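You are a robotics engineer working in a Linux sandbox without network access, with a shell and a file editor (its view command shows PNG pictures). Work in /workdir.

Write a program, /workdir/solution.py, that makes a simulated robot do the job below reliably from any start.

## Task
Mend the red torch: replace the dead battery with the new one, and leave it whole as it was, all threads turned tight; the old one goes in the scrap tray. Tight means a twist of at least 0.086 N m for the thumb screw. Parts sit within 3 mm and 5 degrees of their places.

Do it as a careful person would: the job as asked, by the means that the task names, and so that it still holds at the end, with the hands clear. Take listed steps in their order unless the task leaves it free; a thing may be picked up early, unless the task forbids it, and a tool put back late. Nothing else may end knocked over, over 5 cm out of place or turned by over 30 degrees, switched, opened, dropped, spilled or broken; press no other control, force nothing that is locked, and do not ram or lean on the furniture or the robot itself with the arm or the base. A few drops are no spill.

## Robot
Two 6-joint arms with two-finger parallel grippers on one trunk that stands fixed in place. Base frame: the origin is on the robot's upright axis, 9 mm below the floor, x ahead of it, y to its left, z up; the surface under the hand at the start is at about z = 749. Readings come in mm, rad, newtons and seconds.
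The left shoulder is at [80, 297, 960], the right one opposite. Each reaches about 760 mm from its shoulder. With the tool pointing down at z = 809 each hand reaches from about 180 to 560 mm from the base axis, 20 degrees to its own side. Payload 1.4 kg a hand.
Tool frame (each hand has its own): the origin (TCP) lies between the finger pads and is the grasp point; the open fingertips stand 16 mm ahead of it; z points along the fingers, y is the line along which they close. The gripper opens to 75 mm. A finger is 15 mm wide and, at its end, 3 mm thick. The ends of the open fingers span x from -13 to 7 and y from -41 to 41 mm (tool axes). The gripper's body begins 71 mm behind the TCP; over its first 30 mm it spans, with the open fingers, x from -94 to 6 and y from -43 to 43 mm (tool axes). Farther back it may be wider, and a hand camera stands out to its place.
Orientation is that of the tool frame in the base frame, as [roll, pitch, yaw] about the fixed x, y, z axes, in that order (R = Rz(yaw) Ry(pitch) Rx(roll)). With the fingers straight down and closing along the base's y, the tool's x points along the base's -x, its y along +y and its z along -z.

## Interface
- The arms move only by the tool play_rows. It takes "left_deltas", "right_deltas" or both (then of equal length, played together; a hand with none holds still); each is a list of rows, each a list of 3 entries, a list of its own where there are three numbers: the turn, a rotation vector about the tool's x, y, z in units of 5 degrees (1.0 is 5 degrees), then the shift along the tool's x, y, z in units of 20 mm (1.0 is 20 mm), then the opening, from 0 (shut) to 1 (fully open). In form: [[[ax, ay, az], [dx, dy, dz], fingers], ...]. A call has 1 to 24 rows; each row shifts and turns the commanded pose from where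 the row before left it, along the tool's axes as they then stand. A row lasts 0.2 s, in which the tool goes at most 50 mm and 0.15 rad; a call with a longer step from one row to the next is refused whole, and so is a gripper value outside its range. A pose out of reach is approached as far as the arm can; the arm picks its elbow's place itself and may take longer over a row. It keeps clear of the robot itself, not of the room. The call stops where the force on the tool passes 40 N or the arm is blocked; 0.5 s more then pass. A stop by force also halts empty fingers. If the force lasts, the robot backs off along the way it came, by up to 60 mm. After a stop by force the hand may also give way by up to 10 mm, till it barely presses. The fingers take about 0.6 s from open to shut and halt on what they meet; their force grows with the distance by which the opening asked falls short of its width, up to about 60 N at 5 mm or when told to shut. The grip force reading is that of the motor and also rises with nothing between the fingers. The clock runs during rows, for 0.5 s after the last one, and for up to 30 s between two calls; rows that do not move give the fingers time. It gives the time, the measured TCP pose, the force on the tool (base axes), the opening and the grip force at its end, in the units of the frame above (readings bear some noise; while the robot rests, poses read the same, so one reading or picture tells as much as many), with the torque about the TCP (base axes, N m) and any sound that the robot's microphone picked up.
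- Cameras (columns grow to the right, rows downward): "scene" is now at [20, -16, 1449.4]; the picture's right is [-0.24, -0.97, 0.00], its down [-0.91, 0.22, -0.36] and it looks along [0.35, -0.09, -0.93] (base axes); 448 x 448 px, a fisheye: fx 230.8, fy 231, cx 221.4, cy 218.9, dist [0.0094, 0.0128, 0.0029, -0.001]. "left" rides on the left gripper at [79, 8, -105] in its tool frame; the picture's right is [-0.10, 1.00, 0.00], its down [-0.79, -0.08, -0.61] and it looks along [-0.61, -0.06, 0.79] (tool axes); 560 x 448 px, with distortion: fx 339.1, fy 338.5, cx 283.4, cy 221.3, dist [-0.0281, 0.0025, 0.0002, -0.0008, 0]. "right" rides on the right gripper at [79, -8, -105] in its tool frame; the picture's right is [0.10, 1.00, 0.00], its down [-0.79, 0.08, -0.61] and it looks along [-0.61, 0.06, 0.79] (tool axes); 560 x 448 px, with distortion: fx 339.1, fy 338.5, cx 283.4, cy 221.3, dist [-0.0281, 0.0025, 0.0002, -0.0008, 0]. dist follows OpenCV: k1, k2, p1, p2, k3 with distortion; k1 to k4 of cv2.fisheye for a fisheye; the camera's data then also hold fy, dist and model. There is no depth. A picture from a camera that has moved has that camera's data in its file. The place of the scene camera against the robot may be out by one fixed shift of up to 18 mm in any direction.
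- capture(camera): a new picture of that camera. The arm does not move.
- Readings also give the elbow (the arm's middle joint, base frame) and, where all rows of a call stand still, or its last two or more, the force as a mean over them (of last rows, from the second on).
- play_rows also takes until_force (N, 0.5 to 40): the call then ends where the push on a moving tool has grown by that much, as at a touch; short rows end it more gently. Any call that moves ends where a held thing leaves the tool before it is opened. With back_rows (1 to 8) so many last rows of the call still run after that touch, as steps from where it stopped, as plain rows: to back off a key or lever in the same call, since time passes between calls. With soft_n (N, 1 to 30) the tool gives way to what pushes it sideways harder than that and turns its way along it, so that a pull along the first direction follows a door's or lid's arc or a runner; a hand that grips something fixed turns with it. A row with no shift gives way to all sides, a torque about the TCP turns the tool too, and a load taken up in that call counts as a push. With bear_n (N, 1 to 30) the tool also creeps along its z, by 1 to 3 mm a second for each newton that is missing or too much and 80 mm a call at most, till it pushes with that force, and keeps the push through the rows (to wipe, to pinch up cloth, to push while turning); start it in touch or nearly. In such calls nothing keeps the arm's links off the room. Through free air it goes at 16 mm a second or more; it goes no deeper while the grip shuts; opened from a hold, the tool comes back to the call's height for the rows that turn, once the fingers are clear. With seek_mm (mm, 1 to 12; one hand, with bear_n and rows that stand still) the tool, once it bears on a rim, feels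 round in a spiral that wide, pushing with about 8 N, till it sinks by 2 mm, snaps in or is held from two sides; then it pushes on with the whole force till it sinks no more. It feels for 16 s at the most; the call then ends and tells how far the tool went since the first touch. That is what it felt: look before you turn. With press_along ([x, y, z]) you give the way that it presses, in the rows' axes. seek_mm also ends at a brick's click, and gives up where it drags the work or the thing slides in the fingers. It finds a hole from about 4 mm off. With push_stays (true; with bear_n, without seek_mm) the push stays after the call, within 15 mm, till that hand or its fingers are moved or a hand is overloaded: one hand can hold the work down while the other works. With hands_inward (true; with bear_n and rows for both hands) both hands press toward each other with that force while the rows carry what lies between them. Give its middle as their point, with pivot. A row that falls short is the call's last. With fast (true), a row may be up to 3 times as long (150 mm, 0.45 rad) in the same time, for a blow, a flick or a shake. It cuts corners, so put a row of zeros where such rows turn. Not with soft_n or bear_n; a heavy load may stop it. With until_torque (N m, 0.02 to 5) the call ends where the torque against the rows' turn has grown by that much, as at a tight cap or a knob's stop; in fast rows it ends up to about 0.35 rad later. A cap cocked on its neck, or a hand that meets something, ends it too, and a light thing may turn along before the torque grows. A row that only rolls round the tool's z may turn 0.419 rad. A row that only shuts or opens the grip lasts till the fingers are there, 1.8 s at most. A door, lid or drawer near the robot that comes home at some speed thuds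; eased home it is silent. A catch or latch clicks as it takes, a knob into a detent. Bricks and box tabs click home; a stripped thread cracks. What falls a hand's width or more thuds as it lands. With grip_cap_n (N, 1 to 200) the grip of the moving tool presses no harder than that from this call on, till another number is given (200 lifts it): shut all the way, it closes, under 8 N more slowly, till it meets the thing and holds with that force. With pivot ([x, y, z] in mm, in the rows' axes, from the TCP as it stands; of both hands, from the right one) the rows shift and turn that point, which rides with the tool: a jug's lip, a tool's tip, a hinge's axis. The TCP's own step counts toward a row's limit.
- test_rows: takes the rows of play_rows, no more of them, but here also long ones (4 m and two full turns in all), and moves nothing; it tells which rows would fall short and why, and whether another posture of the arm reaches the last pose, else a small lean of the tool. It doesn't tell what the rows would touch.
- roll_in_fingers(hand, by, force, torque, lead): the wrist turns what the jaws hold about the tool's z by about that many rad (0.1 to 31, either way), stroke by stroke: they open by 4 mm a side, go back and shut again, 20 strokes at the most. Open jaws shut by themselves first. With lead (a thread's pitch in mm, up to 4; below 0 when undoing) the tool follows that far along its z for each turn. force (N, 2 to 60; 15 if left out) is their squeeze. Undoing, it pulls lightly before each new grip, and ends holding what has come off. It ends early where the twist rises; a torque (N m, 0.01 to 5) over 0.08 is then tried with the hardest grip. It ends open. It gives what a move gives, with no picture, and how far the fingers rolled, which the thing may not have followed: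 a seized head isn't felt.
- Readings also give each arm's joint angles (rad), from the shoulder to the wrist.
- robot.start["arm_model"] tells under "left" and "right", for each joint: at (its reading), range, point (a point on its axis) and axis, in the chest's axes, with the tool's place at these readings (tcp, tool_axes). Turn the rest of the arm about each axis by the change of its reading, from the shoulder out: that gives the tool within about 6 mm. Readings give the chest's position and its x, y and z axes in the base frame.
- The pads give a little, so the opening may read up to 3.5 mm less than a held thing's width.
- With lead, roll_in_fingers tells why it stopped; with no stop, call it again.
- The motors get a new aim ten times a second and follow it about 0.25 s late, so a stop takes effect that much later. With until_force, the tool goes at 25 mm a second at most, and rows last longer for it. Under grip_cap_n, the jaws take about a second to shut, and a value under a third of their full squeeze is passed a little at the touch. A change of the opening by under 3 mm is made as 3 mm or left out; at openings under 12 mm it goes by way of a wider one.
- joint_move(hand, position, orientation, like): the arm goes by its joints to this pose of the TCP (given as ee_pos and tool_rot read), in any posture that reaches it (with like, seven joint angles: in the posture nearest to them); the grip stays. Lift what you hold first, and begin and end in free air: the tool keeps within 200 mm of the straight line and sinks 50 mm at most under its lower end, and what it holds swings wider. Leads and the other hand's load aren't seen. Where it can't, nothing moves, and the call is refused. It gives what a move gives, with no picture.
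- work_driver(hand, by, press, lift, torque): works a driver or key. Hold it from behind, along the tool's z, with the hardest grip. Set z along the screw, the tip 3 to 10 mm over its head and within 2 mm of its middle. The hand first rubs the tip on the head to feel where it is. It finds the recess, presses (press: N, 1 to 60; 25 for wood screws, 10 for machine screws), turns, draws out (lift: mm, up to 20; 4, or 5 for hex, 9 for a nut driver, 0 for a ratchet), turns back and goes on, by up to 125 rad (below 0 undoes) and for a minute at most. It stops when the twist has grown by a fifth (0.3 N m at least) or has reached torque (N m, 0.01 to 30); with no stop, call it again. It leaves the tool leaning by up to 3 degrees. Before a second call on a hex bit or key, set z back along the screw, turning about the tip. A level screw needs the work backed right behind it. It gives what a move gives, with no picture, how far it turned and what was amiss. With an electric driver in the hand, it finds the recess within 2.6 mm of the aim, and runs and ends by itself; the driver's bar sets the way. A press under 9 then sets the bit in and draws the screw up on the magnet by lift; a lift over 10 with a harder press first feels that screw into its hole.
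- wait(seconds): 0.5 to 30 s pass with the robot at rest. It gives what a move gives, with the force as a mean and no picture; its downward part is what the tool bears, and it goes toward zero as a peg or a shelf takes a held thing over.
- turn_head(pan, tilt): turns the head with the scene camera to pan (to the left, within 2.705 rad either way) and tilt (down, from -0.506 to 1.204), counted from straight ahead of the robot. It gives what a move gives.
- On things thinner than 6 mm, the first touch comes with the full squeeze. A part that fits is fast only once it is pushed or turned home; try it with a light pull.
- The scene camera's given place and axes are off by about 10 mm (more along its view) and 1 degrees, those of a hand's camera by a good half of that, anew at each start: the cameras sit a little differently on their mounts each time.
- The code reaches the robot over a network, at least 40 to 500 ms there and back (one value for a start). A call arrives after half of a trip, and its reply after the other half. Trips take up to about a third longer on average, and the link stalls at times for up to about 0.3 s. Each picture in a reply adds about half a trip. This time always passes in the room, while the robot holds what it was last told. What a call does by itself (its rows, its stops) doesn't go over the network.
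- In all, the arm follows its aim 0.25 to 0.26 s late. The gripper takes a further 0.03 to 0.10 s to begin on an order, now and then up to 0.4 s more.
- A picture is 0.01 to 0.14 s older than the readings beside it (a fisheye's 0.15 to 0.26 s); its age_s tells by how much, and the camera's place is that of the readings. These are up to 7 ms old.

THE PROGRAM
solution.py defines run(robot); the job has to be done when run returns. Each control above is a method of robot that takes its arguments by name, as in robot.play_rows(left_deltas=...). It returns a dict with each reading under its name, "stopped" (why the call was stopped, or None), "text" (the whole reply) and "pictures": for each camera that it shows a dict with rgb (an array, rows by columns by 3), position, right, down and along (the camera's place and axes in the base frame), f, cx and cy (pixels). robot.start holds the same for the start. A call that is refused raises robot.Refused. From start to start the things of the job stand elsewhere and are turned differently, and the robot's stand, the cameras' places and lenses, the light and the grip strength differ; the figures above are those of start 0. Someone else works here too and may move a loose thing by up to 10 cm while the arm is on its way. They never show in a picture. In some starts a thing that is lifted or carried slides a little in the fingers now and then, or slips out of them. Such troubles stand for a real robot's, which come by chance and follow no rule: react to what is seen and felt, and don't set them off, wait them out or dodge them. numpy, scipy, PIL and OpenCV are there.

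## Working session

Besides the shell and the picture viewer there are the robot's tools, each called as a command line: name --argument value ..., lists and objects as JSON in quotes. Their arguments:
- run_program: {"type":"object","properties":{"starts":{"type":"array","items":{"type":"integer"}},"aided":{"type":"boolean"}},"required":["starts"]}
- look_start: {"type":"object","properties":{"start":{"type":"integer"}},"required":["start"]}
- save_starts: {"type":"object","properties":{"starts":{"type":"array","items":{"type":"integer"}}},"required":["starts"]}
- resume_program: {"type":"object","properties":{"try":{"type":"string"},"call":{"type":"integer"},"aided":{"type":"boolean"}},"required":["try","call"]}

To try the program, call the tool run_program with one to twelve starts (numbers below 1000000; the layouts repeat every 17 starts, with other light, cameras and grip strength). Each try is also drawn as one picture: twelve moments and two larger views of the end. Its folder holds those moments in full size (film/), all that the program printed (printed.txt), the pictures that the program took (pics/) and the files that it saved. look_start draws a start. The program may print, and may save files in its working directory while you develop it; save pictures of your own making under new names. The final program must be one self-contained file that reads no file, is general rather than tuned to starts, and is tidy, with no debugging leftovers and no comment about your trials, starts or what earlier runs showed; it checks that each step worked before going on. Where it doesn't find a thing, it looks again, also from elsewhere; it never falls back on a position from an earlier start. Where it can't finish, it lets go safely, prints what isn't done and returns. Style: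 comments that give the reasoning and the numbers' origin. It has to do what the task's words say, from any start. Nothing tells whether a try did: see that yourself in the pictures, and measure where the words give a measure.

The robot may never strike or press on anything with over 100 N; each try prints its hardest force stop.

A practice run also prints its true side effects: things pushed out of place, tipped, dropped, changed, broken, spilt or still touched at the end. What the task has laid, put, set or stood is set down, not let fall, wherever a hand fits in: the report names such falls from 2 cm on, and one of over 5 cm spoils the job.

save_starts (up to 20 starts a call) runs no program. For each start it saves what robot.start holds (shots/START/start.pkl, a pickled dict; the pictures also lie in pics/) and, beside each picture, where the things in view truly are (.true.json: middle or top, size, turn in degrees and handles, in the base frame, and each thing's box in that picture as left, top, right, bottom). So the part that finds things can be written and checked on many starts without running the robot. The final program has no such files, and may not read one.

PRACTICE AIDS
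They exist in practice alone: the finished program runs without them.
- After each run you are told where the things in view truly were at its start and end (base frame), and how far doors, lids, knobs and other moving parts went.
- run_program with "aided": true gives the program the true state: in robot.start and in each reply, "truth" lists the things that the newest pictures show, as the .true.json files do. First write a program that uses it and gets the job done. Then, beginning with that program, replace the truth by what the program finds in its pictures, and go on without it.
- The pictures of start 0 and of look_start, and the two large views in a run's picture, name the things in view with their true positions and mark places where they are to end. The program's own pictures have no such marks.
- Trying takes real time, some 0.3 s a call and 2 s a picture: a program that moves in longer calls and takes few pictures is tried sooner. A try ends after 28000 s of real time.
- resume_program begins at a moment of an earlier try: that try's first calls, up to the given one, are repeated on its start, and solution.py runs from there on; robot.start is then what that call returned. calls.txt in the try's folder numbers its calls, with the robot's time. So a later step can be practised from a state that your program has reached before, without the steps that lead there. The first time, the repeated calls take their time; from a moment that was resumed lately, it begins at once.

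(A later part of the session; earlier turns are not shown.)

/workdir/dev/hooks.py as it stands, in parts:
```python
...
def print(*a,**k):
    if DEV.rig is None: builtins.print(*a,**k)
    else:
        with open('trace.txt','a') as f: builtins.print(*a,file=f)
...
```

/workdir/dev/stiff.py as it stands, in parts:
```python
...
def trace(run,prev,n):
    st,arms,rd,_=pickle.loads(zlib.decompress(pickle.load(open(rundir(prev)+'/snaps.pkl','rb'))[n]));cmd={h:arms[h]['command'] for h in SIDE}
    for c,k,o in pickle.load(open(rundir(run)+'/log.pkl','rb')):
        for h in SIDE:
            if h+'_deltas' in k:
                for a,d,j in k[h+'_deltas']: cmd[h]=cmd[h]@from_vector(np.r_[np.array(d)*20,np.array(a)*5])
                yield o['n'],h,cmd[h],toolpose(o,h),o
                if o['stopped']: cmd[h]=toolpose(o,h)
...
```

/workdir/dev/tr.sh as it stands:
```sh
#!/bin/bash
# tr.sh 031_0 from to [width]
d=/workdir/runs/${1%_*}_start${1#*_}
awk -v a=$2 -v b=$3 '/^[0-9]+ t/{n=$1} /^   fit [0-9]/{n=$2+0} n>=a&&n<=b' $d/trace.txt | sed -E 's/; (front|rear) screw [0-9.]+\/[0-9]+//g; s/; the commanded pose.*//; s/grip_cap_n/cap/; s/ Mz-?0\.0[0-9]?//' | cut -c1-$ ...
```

```bash
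cd /workdir && cat src/50_arms.py; sed -n 1,157p src/25_models.py
```

```text
# ---------------------------------------------------------------------------------------------
# Moving the arms
# ---------------------------------------------------------------------------------------------

class Trouble(Exception):
    """A step did not work out."""


class Space:
    """The things that a hand has to keep clear of: all but those named and what rides on them."""

    def __init__(self, rig, without):
        self.things = [(shape, inv(rig.belief.pose(name)))
                       for name, shape in rig.belief.shape.items() if not rig.belief.rides_on(name, without)]
        self.things += [(LEAFLET, inv(T)) for T in rig.bench.leaflets]

    def gap(self, points):
        return min((shape.gap(apply(T, points)) for shape, T in self.things), default=40)


class Arm:
    """One arm. It is told true poses in the cradle's frame and commands what leads there. Its
    joints are springs, so a push is set by how far the command lies beyond the tool."""

    def __init__(self, rig, hand):
        self.rig, self.hand, self.belief = rig, hand, rig.belief
        self.command = self.read  # rows count from the last commanded pose
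        self.jaws = FULL_OPENING
        self.lag = np.zeros(6)  # degrees by which the joints lately came to rest off their command
        self.lead = np.zeros(6)  # degrees by which they were last sent further against friction
        self.intent = self.pose, 0 * UP  # the pose and the push last asked for
        self.held, self.held_width = None, 0.0
        self.shortfalls = 0

    @property
    def read(self):
        return self.belief.read[self.hand]

    @property
    def pose(self):
        return self.belief.pose(self.hand)

    @property
    def base(self):
        return inv(self.belief.value["cradle"])

    @property
    def shoulder(self):
        return apply(self.base, shoulder(self.hand))

    @property
    def opening(self):
        return self.belief.opening[self.hand]

    @property
    def point(self):
        """What has to be in the right place, in the tool frame: the held part's foot or the fingertips."""
        return self.belief.value[self.held][:3, 3] if self.held else TIP * UP

    def joints(self, T):
        return inverse(self.hand, inv(self.base) @ T @ inv(self.belief.value[self.hand]), LEAST_BEND)

    def room(self, T):
        """Degrees or mm left to the nearest limit, for one pose or many."""
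        q, stretch = self.joints(T)
        q = np.stack([q, q - self.belief.value[self.hand + " offsets"]])  # true and as read
        balls = apply(T, HAND_BALLS[:, :3])
        x, _, z = np.moveaxis(apply(inv(self.base), balls), -1, 0)
        gaps = np.min([x - CHEST_X - HAND_BALLS[:, 4] * ramp(z, BEAM_TOP + 50, BEAM_TOP), WALL_X - balls[..., 0],
                       self.rig.bench.from_leaflets(balls)], axis=0) - HAND_BALLS[:, 3]
        return np.min([np.minimum(q - JOINT_LOW, JOINT_HIGH - q).min((0, -1)), stretch, gaps.min(-1)], axis=0)

    def balls(self, T):
        """Middles and radii of balls that cover the arm's links (the first 18), its hand and its load."""
        joints = apply(self.base, forward(self.hand, self.joints(T)[0])[1])
        links = np.linspace(joints[1:4], joints[2:5], 6).reshape(-1, 3)
        load = apply(T, self.belief.skin(self.held, self.hand)) if self.held else links[:0]
        return (np.vstack([links, apply(T, HAND_BALLS[:, :3]), load]),
                np.r_[np.full(len(links), 50), HAND_BALLS[:, 3], np.full(len(load), 30)])

    def surface(self, heights=(0,)):
        """Points on the hand as it stands, raised by each of the heights, for distance queries."""
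        X = apply(self.pose, hand_points(self.hand, round(self.opening)))
        return KDTree(np.vstack([X + height * UP for height in heights]))

    def apart(self, T, other_pose, hands=True):
        """The gap between the arms. That between the hands can be left out: their balls are coarse."""
        (A, a), (B, b) = self.balls(T), self.rig.other(self).balls(other_pose)
        gaps = norm(A[:, None] - B) - a[:, None] - b
        return gaps.min() if hands else min(gaps[:18].min(), gaps[:, :18].min())

    def give(self, q):
        """The degrees that each joint gives way for each newton that the fingertips exert."""
        return torques(self.hand, q, TIP * UP) @ self.base[:3, :3].T / STIFFNESS[:, None]

    def aim(self, T, push):
        """The joint angles to command so that the tool exerts the force 'push' at T."""
        # Where the arm is too short the tool leans: each degree brings the wrist about 4 mm nearer.
        point = apply(T, self.point)
        pivot = shift(*point) @ turn("z", bearing(point - self.shoulder))
        T = pivot @ turn("y", np.clip(self.joints(T)[1] / 4, -8, 0)) @ inv(pivot) @ T
        q = true = self.joints(T)[0]
        for _ in range(5):
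            error = self.belief.misreading(self.hand, q)[0]
            q = np.clip(true - error, JOINT_LOW, JOINT_HIGH)
        if norm(q + error - true) > 0.01:
            # The other joints make up for one at its limit, at the cost of the tool's direction.
            J = jacobian(self.hand, true, self.point) * spread(1, 0.5)[:, None]
            q = lsq_linear(J, J @ (true - error), (JOINT_LOW, JOINT_HIGH), "bvls").x
            if apply(self.base @ forward(self.hand, q + error)[0], self.point)[2] < min(point[2], 150) - 12:
                raise Trouble(f"the {self.hand} arm can't get there")
        return q - self.lag + self.give(q) @ (push + self.belief.load[self.hand] * UP)

    def strain(self):
        """How far the joints lie behind their command beyond lag, friction and load, and their give."""
        q = inverse(self.hand, self.read)[0]
        give = self.give(q)
        idle_lag = self.lag - self.lead - give[:, 2] * self.belief.load[self.hand]
        behind = inverse(self.hand, self.command)[0] - q + idle_lag
        # A nearly straight elbow can bend by degrees without moving the tool, which is no strain.
        bending = unit(np.array([0, 1, -2, 1, 0, 0]))
        return behind - ramp(q[2] - FOREARM_BEND, 35, 20) * (behind @ bending) * bending, give

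    @property
    def push(self):
        """The force that the tool exerts. The springs tell it far better than the motors do."""
        strain, give = self.strain()
        return np.linalg.lstsq(give, strain, rcond=None)[0]

    @property
    def twist(self):
        """The torque in N m that the tool exerts about the upright, clockwise from above. It winds
        up the springs of shoulder and wrist in series."""
        wound = jacobian(self.hand, inverse(self.hand, self.read)[0]) @ self.strain()[0]
        return -wound[5] / (1 / STIFFNESS[0] + 1 / STIFFNESS[-1])

    def play(self, steps, **options):
        """Plays rows through a list of (command, opening)."""
        limits = (140, 25) if options.get("fast") else (48, 8.5)  # just under a row's
        starts = [self.command] + [T for T, _ in steps]
        steps = [(P, jaws) for start, (T, jaws) in zip(starts, steps) for P in line(start, T, *limits)]
        for first in range(0, len(steps), 24):
            rows, poses = [], [self.command]
            for T, jaws in steps[first:first + 24]:
                v = to_vector(inv(poses[-1]) @ T).round(5)
                rows.append([(v[3:] / 5).tolist(), (v[:3] / 20).tolist(), float(jaws) / FULL_OPENING])
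                poses.append(T)
            self.command = poses[-1]  #DEV
            reply = self.rig.call("play_rows", **{self.hand + "_deltas": rows}, **options)
            self.command, self.jaws = poses[-1], jaws
            short = re.search(r"out of reach.*?row (\d+).*?short by ([\d.]+) mm", reply["text"])
            if reply["stopped"]:
                self.command = self.read
            elif short:
                A, B = poses[int(short[1]) - 1:][:2]
                self.command = between(B, A, min(float(short[2]) / (norm((B - A)[:3, 3]) + 0.1), 1))
                self.shortfalls += 1
            else:
                continue
            if short or inverse(self.hand, self.read)[0][2] < FOREARM_BEND + 10:
                self.relax()
            self.intent = self.pose, 0 * UP
            raise Trouble(f"the {self.hand} arm {reply['stopped'] or 'is out of reach'}")

    def relax(self):
        """Commands the pose that the tool has. A stop does that by itself, but after a row that falls
        short the command is uncertain, and a straight elbow might go on to bend the wrong way."""
        q = np.clip(inverse(self.hand, self.read, 10)[0], JOINT_LOW, JOINT_HIGH)
        T = forward(self.hand, q)[0]
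        with contextlib.suppress(Trouble):
            reply = self.rig.call("joint_move", hand=self.hand, position=T[:3, 3].tolist(),
                                  orientation=Rotation.from_matrix(T[:3, :3]).as_euler("xyz").tolist(),
                                  like=(np.insert(q, 2, 0) * DEG).tolist())
            self.command = self.read if reply["stopped"] else T

    def drive(self, points, **options):
        """Goes through a list of (pose, push, opening). Each joint is sent further by what
        friction holds it back."""
        steps, last, self.lead = [], inverse(self.hand, self.read)[0], np.zeros(6)
        for T, push, jaws in points:
            q = self.aim(T, push)
            self.lead, last = np.clip(self.lead + 2 * (q - last), -FRICTION, FRICTION), q
            steps.append((forward(self.hand, np.clip(q + self.lead, JOINT_LOW, JOINT_HIGH))[0],
                          self.jaws if jaws is None else jaws))
        self.intent = points[-1][:2]
        self.play(steps, **options)

    def follow(self, poses, jaws=None):
        """Moves through free air, and learns the joints' lag from where they come to rest."""
        self.drive([(T, 0 * UP, jaws) for T in poses])
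        self.lag = np.clip(self.lag - 0.35 * self.strain()[0], -2.5, 2.5)

    def move(self, T, mm=25.0, jaws=None):
        self.follow(line(self.pose, T, mm, 7), jaws)

    def settle(self, T, within=0.8, tries=4):
        """Moves to T again and again, since friction stops the arm short. Height matters least."""
        for _ in range(tries):
            miss = apply(self.pose - T, self.point)
            if norm(miss * [1, 1, 0.5]) < within:
                break
            self.move(T, 12)

    def press(self, T, push, mm=6.0, **options):
        """Moves in touch with something, to T or as far toward it as the force 'push' gets."""
        start, before = self.intent
        n = len(line(start, T, mm, 3)) + int(3 * norm(push - before) / mm)  # the arm gives about 3 mm a newton
        shares = np.arange(1, n + 1) / n
        self.drive([(between(start, T, s), before + (push - before) * s, None) for s in shares], **options)

    def grip(self, jaws, force=None):
        self.play([(self.command, jaws)] * 2, **({} if force is None else {"grip_cap_n": force}))

    def detour(self, way, points):
        """The way bent round the other arm, the chest, the wall and the leaflets, as smoothly as
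        can be. 'points' lie on the hand and its load."""
        other = self.rig.other(self)
        other_pose, other_hand = other.pose, other.surface()

        def danger(T):
            # The robot refuses to go on where its arms come within 35 to 45 mm of each other.
            X = apply(T, points)
            gaps = [other_hand.query(X)[0].min() - 70, self.apart(T, other_pose, False) - 55,
                    self.rig.bench.from_leaflets(X).min() - 30, WALL_X - X[:, 0].max(), self.room(T)]
            return -np.minimum(gaps, 0).sum() / 20

        if not any(map(danger, way[1:-1])):
            return way
        bends = np.vstack([ring(0, 1)] + [ring(radius, 8) for radius in (20, 45, 75, 115, 170)])
        bends = np.array([(x, y, z) for z in (0, 50, 100) for x, y in bends])  # leaflets lean back, so height helps
        jerk = norm((bends[:, None] - bends) / (80, 80, 50)) ** 2
        costs, routes = np.where(jerk[0] > 0, np.inf, 0), [way[:1]] * len(bends)
        for T in way[1:-1]:
            options, arriving = [shift(*by) @ T for by in bends], costs[:, None] + jerk
            costs = arriving.min(0) + bends[:, 2] / 500 + [danger(P) ** 2 for P in options]
            routes = [routes[k] + [P] for k, P in zip(arriving.argmin(0), options)]
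        return routes[(costs + jerk[0]).argmin()] + way[-1:]

    def travel(self, goal, jaws=None):
        """To 'goal' with all joints turning evenly, which keeps them in range. The way is lifted
        just enough to clear the things, so what slips out has little height to fall."""
        jaws = self.jaws if jaws is None else jaws
        space, base = Space(self.rig, [self.hand]), self.base
        least = self.opening if self.held else 0
        points = [hand_points(self.hand, round(max(width, least))) for width in (self.jaws, jaws)]
        points = np.vstack(points + ([self.belief.skin(self.held, self.hand)] if self.held else []))

        def lift(T):
            X = apply(T, points)
            lowest = max(0, (np.where(self.rig.bench.cluttered(X), 42, 18) - X[:, 2]).max())
            return next((h for h in lowest + np.arange(0, 150, 5) if space.gap(X + h * UP) > 15), 150)

        a, b = (inverse(self.hand, inv(base) @ T, LEAST_BEND)[0] for T in (self.pose, goal))
        n = int(max(np.abs(b - a).max() / 7, np.abs(b - a)[:3].max() / 4)) + 2
        way = self.detour([base @ forward(self.hand, q)[0] for q in np.linspace(a, b, n)], points)
        # Each lift begins a step early, lasts a step longer and then slopes off.
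        steps = np.abs(np.arange(n)[:, None] - np.arange(n))
        lifts = (np.array([lift(T) for T in way]) - 20 * np.maximum(steps - 1, 0)).max(1)
        if lifts[0] > 12:
            self.move(raised(way[0], lifts[0]))
        self.follow([raised(T, h) for T, h in zip(way[1:-1], lifts[1:])] + [raised(goal, lifts[-1])]
                    + line(raised(goal, lifts[-1]), goal, 25, 7), jaws)

    def view(self, point, distance, pitch=0.0, swing=0.0):
        """A pose from which the camera sees a point just short of the fingertips."""
        yaw = bearing(point - self.shoulder) + swing
        poses = []
        for lean in np.arange(pitch, 56, 5):
            T = turn("z", -swing) @ pointing(yaw, lean) @ turn("z", -swing)
            T = shift(*(point - apply(T @ camera_mount(self.hand), distance * unit(np.array([0, -0.25, 1]))))) @ T
            poses.append(raised(T, max(0, 130 - T[2, 3])))
        return poses[np.minimum(self.room(np.array(poses)), 8).argmax()]

    def look(self):
        return Picture(self.rig.call("capture", camera=self.hand)["pictures"][self.hand], self.hand, self.belief)


class Rig:
    """The robot with its belief and with all that it has heard."""

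    def __init__(self, robot):
        self.robot, self.readings, self.belief, self.sounds = robot, {}, Belief(), []
        self.note(robot.start)
        self.arms = self.left, self.right = Arm(self, "left"), Arm(self, "right")
        self.bench, self.lost, self.false_alarms = Bench(), set(), []

    def note(self, reply):
        self.readings.update(reply)
        if reply.get("heard"):
            self.sounds.append(str(reply["heard"]))
        for hand in SIDE:
            T = shift(*self.readings[hand + "_ee_pos"])
            T[:3, :3] = Rotation.from_euler("xyz", self.readings[hand + "_tool_rot"]).as_matrix()
            self.belief.take_reading(hand, T, self.readings[hand + "_opening"])

    def call(self, control, **arguments):
        try:
            reply = getattr(self.robot, control)(**arguments)
        except self.robot.Refused as refusal:
            dev_say("refused", refusal)  #DEV
            raise Trouble(f"{control} was refused: {refusal}") from refusal
        self.note(reply)
        dev_call(self, control, arguments, reply)  #DEV
        return reply

    def heard(self, sound):
        return any(sound in sounds for sounds in self.sounds)

    def other(self, arm):
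        return self.right if arm is self.left else self.left
# ---------------------------------------------------------------------------------------------
# The gripper and the things of the job. Dimensions were measured from many-view pictures.
# ---------------------------------------------------------------------------------------------

BOTH = np.array([-1.0, 1.0])


def camera_mount(hand):
    """The stated place of a hand camera in its tool frame."""
    s = SIDE[hand]
    right, along = unit(np.array([-0.0978 * s, 0.9952, 0])), unit(np.array([-0.6091, -0.0598 * s, 0.7908]))
    T = shift(79.26, 7.03, -103.7) if hand == "left" else shift(79.62, -7.62, -104.95)
    T[:3, :3] = Rotation.from_matrix(np.c_[right, np.cross(along, right), along]).as_matrix()
    return T


def finger(with_rack):
    """One finger, its pad at y = 0 and its back toward +y. One of the two carries a rack on
    the camera's side."""
    kink = [(5.8, 0.33, -9.4), (-33.2, 0.9, -16.1), (-33.2, 5.9, -16.1), (6.87, 7.03, -12.4)]
    tip = [(x, y + t, z) for x, y, z in ((5.8, 0, 16), (-4.95, 0, 16), (-15.3, -0.2, 4)) for t in (0, 2.78)]
    back = [(6.7, 22.73, -50.1), (4.7, 24.43, -60.7)] if with_rack else [(6.8, 24.62, -54.3), (6.9, 24.54, -62.4)]
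    out = [Solid(tip + kink, DARK), Solid(kink + back + [(5.8, 1, -61), (-75, 3.5, -63), (-75, 23.5, -63)], DARK)]
    if with_rack:
        out += [box((1.57, 7.95), (-33, 22), (-64.82, -72), DARK), box((-20, 9), (-36.5, 26), (-66, -80), UNSURE, 0)]
    return out


@functools.lru_cache(maxsize=None)
def gripper(hand, opening, with_edges):
    """The gripper as a shape to fit, or without edges as a mask that is half a millimetre larger."""
    solids = [box((-94, 0.18), 42.6 * BOTH, (-71.03, -110), DARK)]
    for s in (1, -1):
        solids += [Solid((f.points + [0, opening / 2 + 0.41, 0]) * [1, s, 1], f.colour, f.outline)
                   for f in finger(s == SIDE[hand])]
    if not with_edges:
        solids = [Solid(f.points + 0.5 * np.sign(f.points - f.points.mean(0)), UNSURE, 0) for f in solids]
    return Shape(solids)


@functools.lru_cache(maxsize=None)
def hand_points(hand, opening):
    """Points on the whole hand, from the fingertips to the wrist, for keeping it clear of things."""
    points = []
    for z in (16, 10, 4, -4, -12, -22, -34, -44, -52, -65):
        back = np.interp(z, (-52, -35, -16, 16), (-94, -55, -33, -5))
        thickness = np.interp(z, (-50, -12, 4), (24, 7, 3))
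        points += [(x, s * (opening / 2 + y), z) for x in np.linspace(back, 6, int(2 - back / 25))
                   for y in (0, thickness) for s in BOTH]
    points += itertools.product(np.linspace(-94, 6, 5), np.linspace(-43, 43, 4), (-71, -95))
    points += [(u - 44, v, z) for u, v in ring(30, 8) for z in (-130, -165, -200)]
    points += [(x, 0, -120) for x in (5, 30, 55)]  # the camera's rod, then its housing
    return np.vstack([points, apply(camera_mount(hand), box(11 * BOTH, 11 * BOTH, (-30, -4), DARK).points)])


# Middle and radius of balls round wrist, camera, gripper and fingers. They keep ahead of the
# robot's chest (base frame) and short of the wall at the bench's end (cradle's frame). The last
# number is how much more each needs beside the beam that carries the shoulders.
HAND_BALLS = np.array([(*WRIST, 62, 0), (85, 0, -125, 36, 18), (-50, 0, -80, 58, 25), (0, 0, -10, 50, 25)])
CHEST_X, BEAM_TOP, WALL_X = 148, 920, 352

# The torch's frame lies in the plane where its two halves meet, on its axis and half way along
# it: x toward the lens, y toward the handle, z up.
SPLIT = 39.9  # the height of that plane over the table


def arch(x, half_width, height, corner):
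    """A cross section of half the case."""
    a = np.linspace(0, np.pi / 2, 7)
    return [(x, s * (half_width - corner + corner * np.cos(t)), height - corner + corner * np.sin(t))
            for s in BOTH for t in a] + [(x, s * half_width, 0) for s in BOTH]


def half_case():
    arches = [arch(-114, 27.9, 27.7, 11.7), arch(49.6, 27.9, 27.7, 11.7), arch(66.4, 31.1, 31.1, 31.1),
              arch(98.5, 38.6, 38.6, 38.6), arch(113.5, 38.8, 38.8, 38.8)]
    handle = ([(-100.5, 24), (-88.2, 24), (-86.1, 56), (-88.1, 67.6), (-98.5, 62.5)],
              [(-88.1, 56), (18.2, 56), (18.2, 67.6), (-88.1, 67.6)],
              [(33.3, 24), (48.7, 24), (24.3, 64.5), (18.2, 67.6), (13.8, 56)])
    return ([Solid(a + b, RED) for a, b in zip(arches, arches[1:])]
            + [prism(outline, (1.5, 9.2), RED) for outline in handle])


def battery_shape(colour, *extra):
    return Shape([box((-45.6, 33), 21.8 * BOTH, (0, 28.5), colour, 1, 1), box((33, 45.6), 21.8 * BOTH, (0, 28.5), DARK),
                  *extra])


COVER_TOP, BLOCK_TOP = 27.7, 29.5
PEG = 8.5  # the height of the pegs that carry the lamp and the keeper
SCREWS = {"front screw": shift(40, 0, -4.7), "rear screw": shift(-102, 0, -4.7)}  # their tips when tight
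SOCKETS = {"front screw": shift(25, 0, 3), "rear screw": shift(-25, 0, 3)}  # and when they stand in the block
COVER = Shape(half_case() + [box((-32.3, 24.3), 15.2 * BOTH, (26.7, 27.8), PALE)]  # the window
              + [hole(*T[:2, 3], 2.5, COVER_TOP) for T in SCREWS.values()]
              + [box(-36 + s * np.array([26.5, 29]), (56, 68), (0, 13), RED, 0) for s in BOTH])
BODY = Shape([Solid(s.points * [1, 1, -1], RED) for s in half_case()] + [
    box((16, 36), (-30, -20), (-12, -3), UNSURE, 0),  # the switch
    Solid([(x, u, v) for x, r in ((60, 17), (80, 29), (100, 36), (114, 37)) for u, v in ring(r, 12)],
          UNSURE, 0),  # the reflector mirrors whatever is near
    box((-95.3, -81), 14 * BOTH, (-1, 12.5), RED, 0),  # the keeper's pillar and its two cheeks
    box((-95.3, -81), (11.5, 14), (12, 16.5), UNSURE, 0), box((-95.3, -81), (-11.5, -14), (12, 16.5), UNSURE, 0),
    box((14.3, 26.9), 21.2 * BOTH, (-1, 12.4), RED, 1, 1),  # the bulkhead with its white + and -
    box((17.1, 24.3), (16.3, 18.4), (12, 12.6), PALE), box((19.6, 21.7), (13.8, 21), (12, 12.6), PALE),
    box((17.3, 23.9), (-16.3, -13), (12, 12.6), PALE)])
CRADLE = Shape([box((-125.9, 44), 40.7 * BOTH, (0, 15.9), WOOD, 1, 1),
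                box((-125.9, -114.4), 29.5 * BOTH, (15.9, 28.9), WOOD, 1, 1)]
               + [box(xs, (29.5 * s, 40.7 * s), (15.9, 28.9), WOOD, 1, 1)
                  for s in BOTH for xs in ((-125.9, -83.8), (5.9, 44))])
BLOCK = Shape([box(40 * BOTH, 15 * BOTH, (0, BLOCK_TOP), WOOD, 1, 1)]
              + [hole(*T[:2, 3], 2.8, BLOCK_TOP) for T in SOCKETS.values()])
SCREW = Shape([post(0, 0, 8.85, (44.9, 45), METAL), post(0, 0, 8.85, (36, 44.9), MIRROR, 0.7),
               post(0, 0, 2, (0, 36), MIRROR, 0.7, corners=12)])
CLIP = Shape([box(25.85 * BOTH, 8.85 * BOTH, (0, 21), DARK, 1, 0.5)])
LAMP = Shape([box(26.5 * BOTH, 17 * BOTH, (0, 8.2), PALE, 1, 1)] + [hole(20.5, 10 * s, 2.13, 8.2) for s in BOTH])
KEEPER = Shape([box(18.1 * BOTH, 11 * BOTH, (0, 9.2), DARK, 1, 0.5),
                post(-11.3, 0, 2.8, (8, 9.3), UNSURE, 0, corners=12)])  # the hole for its peg
BATTERY = battery_shape(YELLOW)
TERMINAL = np.array([40, 12, 28.5])  # the red dot on its top
DEAD_BATTERY = battery_shape(DARK, box((26, 47), (0, 23), (24, 31), UNSURE, 0))  # a crust on one terminal
TRAY = Shape([prism([(u + 59 * np.sign(u), v + 36.5 * np.sign(v)) for u, v in ring(7, 16)], (0, 24.6), METAL, 1, 1)])
# An A3 sheet that leans back on a prop, from the middle of its foot line, with some to spare.
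LEAFLET = Shape([Solid([(x, y, z) for x in 225 * BOTH for y, z in ((-8, 0), (130, 275), (200, 0))], PALE)])


def placed(shape, T):
    return [Solid(apply(T, s.points), s.colour, s.outline, s.creases) for s in shape.solids]


CLIP_SEAT, CLIP_TOP = shift(-36, 62, -8), (-36, 62, 13)
WHOLE_TORCH = Shape(CRADLE.solids + [solid for shape, T in ((BODY, shift()), (COVER, shift()), (CLIP, CLIP_SEAT),
                                                           *((SCREW, T) for T in SCREWS.values()))
                                     for solid in placed(shape, shift(0, 0, SPLIT) @ T)])


class Part(NamedTuple):
    """A part's frame lies in the middle of its foot. The jaws close along its y."""
    shape: Shape
    seat: np.ndarray  # its place in the torch's frame
    width: float
    weight: float  # N
    squeeze: float  # N, enough to draw it from a tight seat
    grip: tuple  # x and z of the fingertips, chosen so that they clear the torch at the seat
    parking: tuple  # about where it waits on the bench
    offsets: tuple = (0,)  # how far short of 'grip' a stretched arm may take it


BATTERY_SEAT = shift(-34.2, 0, -17.1)
PARTS = {
    "body": Part(BODY, shift(), 55.8, 3.0, 55, (-15, -9), (0, 0)),
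    "cover": Part(COVER, shift(), 55.8, 1.5, 30, (0, 5), (-140, -150)),
    "clip": Part(CLIP, CLIP_SEAT, 17.7, 0.1, 30, (0, 10), (0, -120)),
    "lamp": Part(LAMP, shift(-0.2, 0, 12.7), 33.8, 0.2, 30, (8, 2.5), (-110, 130)),
    "keeper": Part(KEEPER, shift(-77.6, 0, 13.2), 21.6, 0.1, 40, (5, 2.5), (-150, 100)),
    "dead battery": Part(DEAD_BATTERY, BATTERY_SEAT, 43.6, 2.8, 50, (0, 19), (30, -140), (0, 12, 24, 33)),
    "new battery": Part(BATTERY, BATTERY_SEAT, 43.6, 2.8, 50, (0, 19), (30, -140), (0, 12, 24, 33)),
    **{name: Part(SCREW, T, 17, 0.1, 25, (0, 37), (-195, 0)) for name, T in SCREWS.items()},
}
```

```bash
cd /workdir && cat dev/t.sh; dev/t.sh 092_653 206 330 170 | head -120
```

```text
#!/bin/bash
/workdir/dev/tr.sh $1 $2 $3 400 | sed -E "s/[(),']//g; s/ t[0-9]+//; s/ +/ /g; s/cradle [0-9.]+\/[0-9]+ (\[[^]]*\]).*/cr \1/; s/ z[0-9.]+//; s/(^| |\[)(-?)0\./\1\2./g" | grep -v 'not in view cradle' | if [ -z "$R" ]; then sed -E "s/ r\[[^]]*\]//"; else cat; fi | cut -c1-${4:-120}
207 L2 tip[-192.5 12.7 49.4] push[.1 -.1 .1] o55.2 g0 
208 L3 tip[-193.2 13.1 99.2] push[.0 -.0 .3] o55.2 g0 
209 Ljoint_move tip[-193.1 13.0 98.9] push[.0 -.0 .4] o55.2 g0 
210 Rjoint_move tip[259.0 -389.6 223.8] push[-.0 .1 -.1] o75.0 g0 
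 > slid 1.79
 > plan dead battery left 0 36 0 0 0 22 196 -126 0
 > plan new battery right 0 0 0 0 10 20 -32 0 0
 > plan keeper left 0 0 0 0 0 40 -140 150 -45
211 L10 tip[-72.3 1.7 95.8] push[-.2 -.2 .6] o32.1 g0 
 fit 212l .89 cr [.0 -1.6 -.1 -.2 -.0 -.1]
213 L2 tip[-73.1 -.4 67.4] push[-.3 .2 .7] o32.1 g0 
 fit 214l .86 cr [.4 -.1 .1 -.0 -.1 -.0]
215 L1 tip[-72.5 -.1 67.9] push[.0 -.1 .4] o32.1 g0 
216 L2 tip[-71.9 .1 55.6] push[-.1 -.1 .2] o32.1 g0 
217 L2 tip[-72.8 -.3 54.9] push[.0 .0 .4] o27.2 g0 
218 L5 tip[-71.8 1.0 50.7] push[.0 -.2 -6.7] o27.0 g0 
219 L2 cap=60 tip[-71.9 .4 50.8] push[.0 -.2 -6.8] o21.0 g57 
220 L5 tip[-71.7 -.7 52.6] push[.1 .1 .2] o21.0 g57 
221 L7 tip[-79.2 -.8 68.5] push[.9 -.0 4.8] o21.0 g57 
 fit 222l .79 cr [.2 -.7 .8 -.1 -.1 -.0]
 > out 4.12 -5.6 1.2 49.0 1.8 3.0 .7
223 L7 tip[-76.6 -1.1 63.1] push[1.1 -.2 -5.3] o21.0 g57 
224 L1 tip[-78.4 -.1 64.7] push[.2 -.1 -.8] o21.0 g56 
225 L2 tip[-77.8 -.8 63.2] push[-.0 -.1 .2] o35.0 g0 
226 L2 tip[-78.2 .3 108.7] push[.1 -.1 -.2] o35.0 g0 
Trying to take the batterys keeper off: the keeper sticks.
 > at check_drawn < draw < unseat_keeper < fetch < put_aside
== SNAP 226 trouble 20 s
227 L2 tip[-77.4 .3 108.7] push[-.1 -.1 -.1] o43.0 g0 
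228 L3 tip[-76.1 -.7 157.8] push[.1 .1 .3] o43.0 g0 
229 Ljoint_move tip[-75.6 -.6 157.9] push[-.0 .0 .2] o43.0 g0 
230 Rjoint_move tip[259.0 -389.6 223.8] push[-.1 -.1 .6] o75.0 g0 
 > slid -5.58
 > plan dead battery left 0 36 0 0 0 20 196 -126 0
 > plan new battery right 0 0 0 0 10 20 -40 -0 0
 > plan keeper left 0 0 0 0 0 41 -140 150 -45
231 L4 tip[-77.4 -.4 94.8] push[-.3 -.0 1.0] o32.1 g0 
 fit 232l .67 cr [-.0 .3 .1 .1 -.0 -.0]
233 L2 tip[-76.2 .6 68.3] push[-.1 .0 .1] o32.1 g0 
 fit 234l .60 cr [.4 -1.1 .1 -.0 -.1 -.2]
235 L2 tip[-75.8 .2 64.0] push[.3 .2 -4.5] o32.1 g0 
236 L1 tip[-75.5 .3 63.9] push[.3 -.1 -4.4] o32.1 g0 
237 L1 tip[-75.7 .4 63.8] push[.2 -.1 -4.2] o31.9 g0 
238 L1 tip[-76.0 1.0 63.2] push[.2 -.0 -4.0] o31.9 g0 
239 L2 tip[-76.1 .4 63.0] push[.1 .2 -2.5] o26.9 g0 
240 L5 tip[-75.9 -1.1 61.6] push[.3 .3 -12.5] o26.7 g0 
241 L2 cap=60 tip[-75.5 -1.9 61.6] push[.3 .4 -12.6] o21.3 g57 
242 L2 tip[-75.7 -1.7 62.6] push[.7 .5 -13.3] o21.1 g57 
243 L2 tip[-75.8 -.6 62.9] push[1.1 .3 -13.6] o21.0 g57 {heard: pop}
244 L8 tip[-74.8 -.8 64.1] push[.1 .3 -5.8] o21.0 g57 
245 L7 tip[-76.0 -.6 68.1] push[-.8 -.1 5.6] o21.0 g57 
 fit 246l .90 cr [-.3 -.6 .3 -.1 -.0 -.1]
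 > out -5.49 -5.6 -.3 46.6 -.1 3.8 -.1
247 L7 tip[-75.1 -1.1 63.8] push[.5 .3 -5.9] o21.0 g57 
248 L1 tip[-74.8 -1.4 64.8] push[.1 .1 -.6] o21.0 g57 
249 L2 tip[-74.2 -.8 63.5] push[-.4 -.0 .4] o34.9 g0 
250 L2 tip[-75.0 -.7 97.2] push[-.5 -.1 5.9] o35.0 g0 
Trying to take the batterys keeper off: the keeper sticks.
 > at check_drawn < draw < unseat_keeper < fetch < put_aside
== SNAP 250 trouble 44 s
251 L2 tip[-73.9 -1.1 98.1] push[-.4 .1 3.3] o43.0 g0 
252 L3 tip[-73.6 -2.3 139.6] push[-.5 .1 4.3] o43.0 g0 
253 Ljoint_move tip[-73.8 -2.4 139.7] push[-.2 .1 2.7] o43.0 g0 
254 Rjoint_move tip[259.0 -389.6 223.8] push[-.1 -.1 .6] o75.0 g0 
 > slid -5.56
 > plan dead battery left 0 36 0 0 0 20 196 -126 0
 > plan new battery right 0 0 0 0 10 20 -40 -0 0
 > plan keeper left 0 0 0 0 0 41 -140 150 -45
255 L3 tip[-78.0 -.7 92.6] push[-.1 .1 1.9] o32.1 g0 
 fit 256l .65 cr [.0 .7 .2 .2 -.0 -.0]
257 L1 tip[-78.2 .6 64.8] push[-.0 -.1 2.1] o32.1 g0 
 fit 258l .55 cr [.5 -1.8 -.1 -.1 -.0 -.3]
259 L1 tip[-77.1 .6 66.2] push[.1 -.0 1.2] o32.1 g0 
260 L1 tip[-75.9 2.1 63.9] push[.3 .2 -4.4] o32.1 g0 
261 L1 tip[-75.6 .4 63.5] push[.3 .3 -4.3] o32.1 g0 
262 L1 tip[-76.0 1.3 63.6] push[.3 .2 -4.3] o32.1 g0 
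263 L1 tip[-75.8 .7 63.3] push[.3 .2 -4.1] o32.1 g0 
264 L2 tip[-75.4 .0 63.0] push[.2 .3 -2.6] o27.0 g0 
265 L5 tip[-75.6 -.2 61.2] push[.5 .4 -12.5] o26.9 g0 
266 L2 cap=60 tip[-75.3 .2 61.3] push[.3 .2 -12.4] o21.1 g57 
267 L2 tip[-75.3 .8 62.5] push[.9 .0 -13.2] o21.1 g58 
268 L2 tip[-75.1 .5 63.9] push[1.3 -.0 -14.1] o21.1 g57 
269 L6 tip[-74.4 .2 61.3] push[-.3 .3 -12.2] o21.1 g57 
270 L2 tip[-74.5 1.2 61.8] push[-.4 .1 -12.4] o21.1 g57 
271 L2 tip[-73.6 .2 62.5] push[-.7 .2 -12.7] o21.1 g57 
272 L2 tip[-73.8 .6 63.3] push[-1.2 .1 -12.9] o21.1 g58 
273 L2 tip[-73.2 .3 63.6] push[-1.6 -.0 -12.9] o21.1 g57 
274 L13 tip[-74.7 1.0 63.6] push[2.1 .0 -14.4] o21.1 g57 
275 L9 tip[-73.9 .2 62.4] push[.3 .2 -5.0] o21.1 g57 
276 L7 tip[-74.5 .0 68.0] push[-.4 -.1 5.3] o21.1 g58 
 fit 277l .91 cr [.1 -1.6 .3 -.2 -.1 -.2]
 > out -5.23 -5.1 .9 46.7 .1 3.7 -.0
278 L7 tip[-74.6 1.6 62.3] push[.5 .2 -5.1] o21.1 g57 
279 L1 tip[-74.5 1.3 63.4] push[-.0 -.0 -.5] o21.1 g57 
280 L2 tip[-73.9 3.2 63.8] push[-.0 -.8 -.5] o35.0 g0 
281 L2 tip[-70.3 2.2 96.9] push[-.2 -.2 5.6] o35.1 g0 
Trying to take the batterys keeper off: the keeper sticks.
 > at check_drawn < draw < unseat_keeper < fetch < put_aside
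== SNAP 281 trouble 82 s
282 L2 tip[-69.9 2.1 97.6] push[-.2 -.2 3.4] o43.1 g0 
283 L3 tip[-68.6 2.0 138.3] push[-.3 -.2 4.5] o43.1 g0 
284 Ljoint_move tip[-68.7 2.4 137.9] push[-.2 -.1 3.1] o43.1 g0 
285 Rjoint_move tip[259.1 -389.5 223.8] push[-.1 -.1 .6] o75.0 g0 
 > slid -5.06
 > plan dead battery left 0 36 0 0 0 20 196 -126 0
 > plan new battery right 0 0 0 0 10 20 -39 -0 0
 > plan keeper left 0 0 0 0 0 41 -140 150 -45
286 L3 tip[-76.1 .3 91.6] push[-.3 .1 2.5] o32.1 g0 
 fit 287l .65 cr [-.2 .2 .2 .1 .0 -.1]
288 L1 tip[-76.7 .8 64.8] push[-.0 .1 2.0] o32.1 g0 
 fit 289l .59 cr [.7 -.8 .2 -.0 -.1 -.1]
290 L1 tip[-75.8 .8 66.0] push[-.1 -.2 1.4] o32.1 g0 
291 L1 tip[-75.3 1.7 63.8] push[.3 .1 -4.3] o32.1 g0 
292 L1 tip[-75.3 1.6 63.7] push[.2 .2 -4.2] o32.1 g0 
293 L1 tip[-75.2 1.5 63.4] push[.2 .2 -4.0] o32.1 g0 
294 L1 tip[-75.0 1.2 62.9] push[.3 .1 -3.9] o32.1 g0 
295 L2 tip[-75.1 .1 62.7] push[.2 .3 -2.5] o27.2 g0 
296 L5 tip[-75.4 .9 61.2] push[.4 .4 -12.4] o27.2 g0 
297 L2 cap=60 tip[-74.8 .9 61.3] push[.3 .3 -12.4] o21.1 g57 
298 L2 tip[-74.9 1.1 62.2] push[.8 .2 -13.0] o21.1 g57 
```

```bash
cd /workdir && cp -r src /tmp/src_092 && cat dev/ed.py && grep -n "jolted\|reseat_torch" src/*.py && cat src/87_closing.py
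```

```text
def sub(f,a,b):
    import glob
    f=glob.glob(f'/workdir/src/{f}*')[0] if f[0].isdigit() else f
    s=open(f).read();assert s.count(a)==1,(f,a,s.count(a));open(f,'w').write(s.replace(a,b))
def func(f,name,new):
    """replace a def (top level or method) by new text"""
    import glob,ast
    f=glob.glob(f'/workdir/src/{f}*')[0];s=open(f).read();L=s.split('\n')
    n=[n for n in ast.walk(ast.parse(s)) if isinstance(n,(ast.FunctionDef,ast.ClassDef)) and n.name==name];assert len(n)==1,(name,len(n));n=n[0]
    a=min([n.lineno]+[d.lineno for d in n.decorator_list])
    L[a-1:n.end_lineno]=new.strip('\n').split('\n') if new else []
    import re
    open(f,'w').write(re.sub(r'\n{4,}','\n\n\n','\n'.join(L)))
src/55_seeing.py:94:def jolted(belief):
src/70_handling.py:261:            jolted(self.belief)
src/70_handling.py:273:    jolted(belief)
src/80_screws.py:49:        jolted(belief)
src/87_closing.py:8:    jolted(belief)
src/87_closing.py:141:    jolted(belief)
src/88_recovery.py:38:def reseat_torch(rig, within):
src/88_recovery.py:61:        jolted(belief)
src/88_recovery.py:102:        reseat_torch(rig, 8)
src/90_job.py:32:    ("leave the torch in its cradle as it lay", reseat_torch, 1.5),
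# ---------------------------------------------------------------------------------------------
# Putting the torch together
# ---------------------------------------------------------------------------------------------

def sits(arm, name, within=2.0):
    """Looks whether a part is on its seat, and well inside the 3 mm and 5 degrees that are allowed."""
    belief, seat = arm.belief, PARTS[name].seat
    jolted(belief)
    belief.loosen(name, spread(1, 1))
    picture = see(arm)

    def share(guess, doubt, enough=np.inf):
        belief.put(name, guess, spread(doubt, doubt), "body")
        return belief.fit(picture, [name], enough)

    # A free fit can drift along the line of sight, so it has to be clearly better than the seat itself.
    guesses = (seat, 0.3, 0.07), (seat, 1.2, 0), (belief.value[name], 1.2, 0)
    _, guess, doubt = ranked((share(guess, doubt) + favour, guess, doubt) for guess, doubt, favour in guesses)[0]
    found = share(guess, doubt, 0.5) >= 0.5
    miss = off_seat(belief, name)
    if name == "cover":  # it hides the body, which may have slid along with it
        miss[:2] /= 2.5
    dev_say("off seat", name, found, miss)  #DEV
    return found and norm(miss[:3]) < within and norm(miss[3:]) < 1.8 * within


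def bring_in(rig, name, unseat, rim, ahead=0.0):
    """Fetches a part, from the torch itself if it sits badly there, and starts it into its seat."""
    seat = shift(ahead) @ PARTS[name].seat
    fitting = Fitting(fetch(rig, name, [rig.belief.pose("body") @ seat], 8, unseat).arm, "body", seat)
    fitting.enter(rim)
    return fitting


def lay_in(rig, name, unseat, rim, within=2.0):
    """Puts a part on its seat, where it can catch from the height 'rim' down. Returns the arm that did it."""
    fitting = bring_in(rig, name, unseat, rim)
    arm = fitting.arm
    fitting.sink(-2, within + 2)
    arm.press(fitting.tool(0), -3 * UP, 4)
    let_go(arm, "body", SEATED)
    if not sits(arm, name, within):
        raise Trouble(f"the {name} isn't on its seat")
    return arm


def over(arm, point):
    """The most upright pose that puts the fingertips on a point of the torch."""
    tip = arm.belief.pose("body") @ shift(*point)
    poses = (tip @ pointing(0, lean) @ shift(0, 0, -TIP) for lean in range(0, 45, 4))
    return max(poses, key=lambda T: min(arm.room(T), 15))


def press_home(arm, T):
    """Pushes down with the fingertips at T, harder each time, till a catch snaps in."""
    see(arm)
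    arm.settle(raised(T, 12), 1)
    arm.rig.sounds.clear()
    for force in (6, 10, 14, 18, 23, 28):  # push fits are stated to take 5 to about 25 N
        arm.press(T, -force * UP, 4)
        if arm.rig.heard("snap"):
            break
    arm.press(raised(T, 10), 0 * UP, 12)
    return arm.rig.heard("snap")


def fit_battery(rig, name):
    """Goes in black end first, as the dead one lay: down the middle of the bay, then along its
    rear wall, past the contacts. It is let go before a fingertip can wedge beside it in the bay,
    and pushed home from above."""
    fitting = bring_in(rig, name, unseat_battery, 31, 0.85)  # the bay's depth, and its middle from the seat
    arm = fitting.arm
    over_rim = apply(inv(rig.belief.pose("body")) @ fitting.tool(0), hand_points(arm.hand, 44))[:, 2].min()
    for height in (15, 7, 0):
        arm.press(fitting.tool(max(height, 3 - over_rim), -2), 0 * UP, 4)
    dev_say("battery", over_rim, fitting.height)  #DEV
    let_go(arm, "body", spread(1, 2))
    arm, T = rig.left, over(rig.left, (-22, 0, 11.4))
    go(arm, raised(T, 30), 16)
    press_home(arm, T)
    arm.move(raised(T, 40), jaws=60)
    if not sits(arm, name):
        raise Trouble(f"the {name} isn't down in its bay")


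def fit_keeper(rig, name):
    rig.sounds.clear()
    arm = lay_in(rig, name, unseat_keeper, PEG, 4)
    snapped = rig.heard("snap")
    if not snapped:
        T = over(arm, (-87, 0, 22.4))
        arm.move(raised(T, 22), jaws=13)  # a fingertip on either side of the peg
        snapped = press_home(arm, T)
        arm.move(raised(T, 40), jaws=50)
    if not (sits(arm, name, 3) and snapped):
        raise Trouble(f"the {name} doesn't snap on")


def clip_offset(arm):
    """How far along the cover's handle the clip lies from its seat. Its sides are lost in the
    shadows there, so this goes by the stretch of red that it hides."""
    go(arm, raised(over(arm, CLIP_TOP), 40), 50)
    picture, along, offsets = see(arm), np.arange(-52, 53), np.arange(-28, 29)
    X = apply(arm.belief.pose("cover", picture.camera) @ shift(*CLIP_TOP), [(x - 1.5, 0, 2) for x in along])
    red = Picture.colour_fits(picture.sample(picture.project(X[None])))[RED] > 0.3
    agreement = (red == (np.abs(along - offsets[:, None]) > 27.5)).mean(1)
    dev_say("clip", agreement.max(), offsets[agreement.argmax()])  #DEV
    if agreement.max() < 0.75:
        arm.rig.lost.add("clip")
        raise Trouble("the clip has come off the handle")
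    return offsets[agreement == agreement.max()].mean()


def fit_clip(rig, name):
    """The clip rides loose on the cover's half of the handle. It is slid against each of two ribs
    there, to drop between them. Pressing it home would tip the torch, so the other hand holds that down."""
    belief = rig.belief
    fallen = belief.parent[name] == "cradle"
    offset = 0 if fallen else clip_offset(rig.left)
    if not fallen:
        belief.put(name, shift(offset, 0, 2.5) @ CLIP_SEAT, spread(1, 1), "cover")
    arm = fetch(rig, name, [belief.pose("body") @ CLIP_SEAT], 8).arm
    fitting = Fitting(arm, "body", CLIP_SEAT)
    if fallen:
        fitting.enter(17)
    rig.sounds.clear()
    with Helper(arm, name, [(x, -8, COVER_TOP + 1) for x in (-40, 0, -70, 30)], 12).pressing():
        for sweep in range(5):
            for force in (0.5, 4, 0.5):
                arm.press(fitting.tool(2, np.copysign(8, -offset) * (-1) ** sweep), -force * UP, 3)
            if sweep and abs(fitting.offset[0]) < 5:  # a rib has held it back
                break
        arm.press(fitting.tool(2), -5 * UP)
        open_jaws(arm, "cover", spread(1, 1))
        T, snapped = over(arm, CLIP_TOP), rig.heard("snap")
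        arm.move(raised(T, 18))
        if not snapped:
            arm.grip(6)
            snapped = press_home(arm, T)
    belief.put(name, CLIP_SEAT, spread(0.5, 0.5), "cover")
    jolted(belief)
    if not (snapped and abs(clip_offset(arm)) < 6):
        raise Trouble("the clip doesn't snap on")
```

```bash
cd /workdir && grep -h "> out" runs/0[6-9]*/printed.txt | head -3; python3 - <<'E'
import glob,re,numpy as np
R=[];S=[]
for f in sorted(glob.glob('/workdir/runs/0[6-9]*/printed.txt')):
    if '/092' in f: continue
    for l in open(f):
        if '> out' in l:
            v=[float(x) for x in re.findall(r'-?\d+\.?\d*',l)]
            if len(v)==7:R.append(v+[f])
        if '> slid' in l: S.append(float(re.findall(r'-?\d+\.?\d*',l)[0]))
A=np.array([r[:7] for r in R]);print(len(A));print(np.percentile(A,[0,1,5,50,95,99,100],axis=0).round(1))
for r in R:
    if r[3]>42.5 or r[1]<-2: print(r)
print(np.percentile(S,[0,1,5,50,95,100]))
E
```

```text
0Traceback (most recent call last):
  File "<stdin>", line 10, in <module>
    return _quantile_unchecked(
        a, q, axis, out, overwrite_input, method, keepdims, weights)
    return _ureduce(a,
                    func=_quantile_ureduce_func,
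    ...<5 lines>...
                    overwrite_input=overwrite_input,
                    method=method)
    r = func(a, **kwargs)
    result = _quantile(arr,
                       quantiles=q,
    ...<2 lines>...
                       out=out,
                       weights=wgt)
    slices_having_nans = np.isnan(arr[-1, ...])
                                  ~~~^^^^^^^^^
IndexError: index -1 is out of bounds for axis 0 with size 0
```

```bash
cd /workdir && ls runs/090_start650 | grep -v "^fit_\|^snap" | head; cat dev/tr.sh
```

```text
calls.txt
film
film.png
log.pkl
pics
printed.txt
solution.py
trace.txt
#!/bin/bash
# tr.sh 031_0 from to [width]
d=/workdir/runs/${1%_*}_start${1#*_}
awk -v a=$2 -v b=$3 '/^[0-9]+ t/{n=$1} /^   fit [0-9]/{n=$2+0} n>=a&&n<=b' $d/trace.txt | sed -E 's/; (front|rear) screw [0-9.]+\/[0-9]+//g; s/; the commanded pose.*//; s/grip_cap_n/cap/; s/ Mz-?0\.0[0-9]?//' | cut -c1-${4:-170}
```

```bash
cd /workdir && python3 - <<'E'
import glob,re,numpy as np
R=[];S=[]
for f in sorted(glob.glob('/workdir/runs/0[6-9]*/trace.txt')):
    if '/092' in f: continue
    for l in open(f):
        if '> out' in l:
            v=[float(x) for x in re.findall(r'-?\d+\.?\d*',l)]
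            if len(v)==7:R.append(v+[f])
        if '> slid' in l: S.append(float(re.findall(r'-?\d+\.?\d*',l)[0]))
A=np.array([r[:7] for r in R]);print(len(A));print(np.percentile(A,[0,1,5,50,95,99,100],axis=0).round(1))
for r in R:
    if r[3]>42.5 or r[1]<-2: print(r)
print(np.percentile(S,[0,1,5,50,95,100]))
E
```

```text
738
[[ 1.2 -4.1 -1.6 36.1 -3.1 -5.  -1.1]
 [ 2.8 -3.  -1.2 38.3 -1.9 -3.7 -0.9]
 [ 3.9 -1.5 -0.8 39.1 -1.2 -0.9 -0.5]
 [24.6  0.1  0.2 40.1 -0.3 -0.   0. ]
 [46.5  3.9  1.  42.1  0.4  0.6  0.5]
 [48.7 12.1  1.5 43.7  2.1  4.8  0.7]
 [52.8 17.   2.4 52.9  4.5  6.5  1. ]]
[49.09, -1.4, -0.9, 43.0, -2.3, -0.4, -0.4, '/workdir/runs/063_start10/trace.txt']
[45.15, -3.0, 1.8, 41.3, 1.6, 0.6, 0.4, '/workdir/runs/063_start14/trace.txt']
[49.02, -2.4, 1.5, 39.3, 2.4, -4.5, 0.7, '/workdir/runs/063_start3/trace.txt']
[43.9, -2.9, 2.4, 41.7, 1.5, -1.2, 0.1, '/workdir/runs/064_start104/trace.txt']
[47.82, -2.4, 1.0, 37.5, 1.7, -3.6, 0.1, '/workdir/runs/064_start106/trace.txt']
[39.97, -0.3, -0.2, 43.1, -1.9, 5.6, -1.0, '/workdir/runs/064_start110/trace.txt']
[42.62, -0.8, 0.1, 43.3, -1.9, 4.3, -0.9, '/workdir/runs/064_start111/trace.txt']
[44.17, -2.4, 1.0, 41.5, 1.1, 0.9, 0.3, '/workdir/runs/064_start114/trace.txt']
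[41.91, 0.8, -0.5, 44.3, -1.6, 6.4, -1.1, '/workdir/runs/064_start118/trace.txt']
[40.68, -2.3, 0.8, 45.4, -0.9, 4.1, -0.9, '/workdir/runs/068_start104/trace.txt']
[44.48, -3.0, 1.4, 39.4, 2.2, -2.2, 1.0, '/workdir/runs/068_start106/trace.txt']
[42.64, 1.5, -0.9, 43.5, -0.9, 6.3, -0.7, '/workdir/runs/068_start118/trace.txt']
[3.85, 0.3, 0.2, 43.6, -1.6, -1.2, 0.4, '/workdir/runs/068_start170/trace.txt']
[48.2, -4.1, 1.7, 36.8, 2.7, -4.9, 0.6, '/workdir/runs/070_start5/trace.txt']
[4.71, -1.0, 0.3, 42.7, -0.7, -1.0, 0.2, '/workdir/runs/072_start1/trace.txt']
[46.08, -2.1, 0.6, 39.9, -0.8, -0.3, -0.2, '/workdir/runs/072_start184/trace.txt']
[46.97, -3.3, 0.5, 36.1, -3.1, 3.2, -0.3, '/workdir/runs/072_start220/trace.txt']
[48.01, -2.4, 1.3, 39.5, 2.3, -3.7, 0.7, '/workdir/runs/073_start306/trace.txt']
[43.67, -2.2, -0.1, 40.2, -0.1, -0.9, 0.0, '/workdir/runs/073_start308/trace.txt']
[3.52, -0.1, 1.0, 43.7, -1.9, -1.1, 0.7, '/workdir/runs/073_start309/trace.txt']
[47.07, -2.6, 0.7, 39.1, 0.5, -2.8, 0.5, '/workdir/runs/073_start310/trace.txt']
[39.32, 0.6, 0.5, 43.2, -1.7, 6.5, -1.0, '/workdir/runs/073_start312/trace.txt']
[45.45, -2.2, -0.2, 39.6, -0.1, -0.5, -0.1, '/workdir/runs/073_start312/trace.txt']
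[45.22, -3.1, 1.9, 40.0, 2.2, -2.5, 0.3, '/workdir/runs/073_start316/trace.txt']
[41.88, -1.0, 0.9, 45.6, -0.1, 3.8, -1.0, '/workdir/runs/076_start316/trace.txt']
[2.92, 0.6, -0.5, 42.6, -1.0, 0.9, 0.4, '/workdir/runs/079_start401/trace.txt']
[41.28, -3.1, -0.6, 41.9, -1.7, -0.5, -0.1, '/workdir/runs/079_start401/trace.txt']
[39.3, -0.0, -0.4, 44.0, -1.3, 5.9, -0.5, '/workdir/runs/079_start407/trace.txt']
[3.72, 0.1, 0.0, 42.8, -1.1, -0.9, 0.1, '/workdir/runs/079_start408/trace.txt']
[47.91, -3.0, 0.8, 40.4, 1.7, -2.6, 0.6, '/workdir/runs/082_start541/trace.txt']
[49.07, -2.3, 0.8, 37.6, 1.8, -3.9, 0.2, '/workdir/runs/086_start600/trace.txt']
[46.34, -3.0, 1.6, 39.5, 1.5, -1.2, 0.2, '/workdir/runs/086_start604/trace.txt']
[3.77, 0.9, 0.8, 42.6, -1.2, -0.8, 0.5, '/workdir/runs/086_start606/trace.txt']
[48.06, -2.4, 1.0, 38.0, 2.2, -5.0, 0.9, '/workdir/runs/086_start606/trace.txt']
[44.41, -3.7, 1.0, 41.5, 0.3, 2.0, -0.4, '/workdir/runs/086_start607/trace.txt']
[2.77, 3.5, -1.1, 42.6, -0.1, 0.2, -0.3, '/workdir/runs/086_start610/trace.txt']
[40.58, -0.5, -0.5, 43.8, -1.7, 6.1, -0.8, '/workdir/runs/086_start611/trace.txt']
[42.41, -2.4, 1.0, 41.2, 1.2, 0.4, 0.3, '/workdir/runs/088_start613/trace.txt']
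[45.82, -0.7, 0.5, 44.0, -1.0, 1.2, -0.2, '/workdir/runs/088_start614/trace.txt']
[47.95, -2.3, 0.4, 37.7, 1.1, -3.9, 0.5, '/workdir/runs/088_start615/trace.txt']
[45.5, -2.7, 1.4, 40.8, 0.4, 0.6, 0.3, '/workdir/runs/088_start616/trace.txt']
[42.99, 2.7, -0.4, 43.4, -1.9, 4.7, -0.7, '/workdir/runs/088_start626/trace.txt']
[42.35, -0.1, -0.2, 43.3, -1.7, 4.9, -0.8, '/workdir/runs/088_start628/trace.txt']
[3.77, 1.1, 0.7, 42.6, -1.2, -0.8, 0.5, '/workdir/runs/090_start646/trace.txt']
[43.36, -2.9, 0.9, 41.2, 1.0, -3.4, 0.8, '/workdir/runs/090_start649/trace.txt']
[9.34, -1.3, 1.4, 52.9, 4.5, -4.0, 0.8, '/workdir/runs/090_start653/trace.txt']
[42.02, 1.1, -0.0, 42.6, -1.4, 4.3, -1.0, '/workdir/runs/090_start654/trace.txt']
[44.04, -2.6, 1.0, 40.3, 1.7, -4.1, 0.4, '/workdir/runs/090_start655/trace.txt']
[-5.43   -3.6276 -1.7465  1.435   8.499  16.9   ]
```

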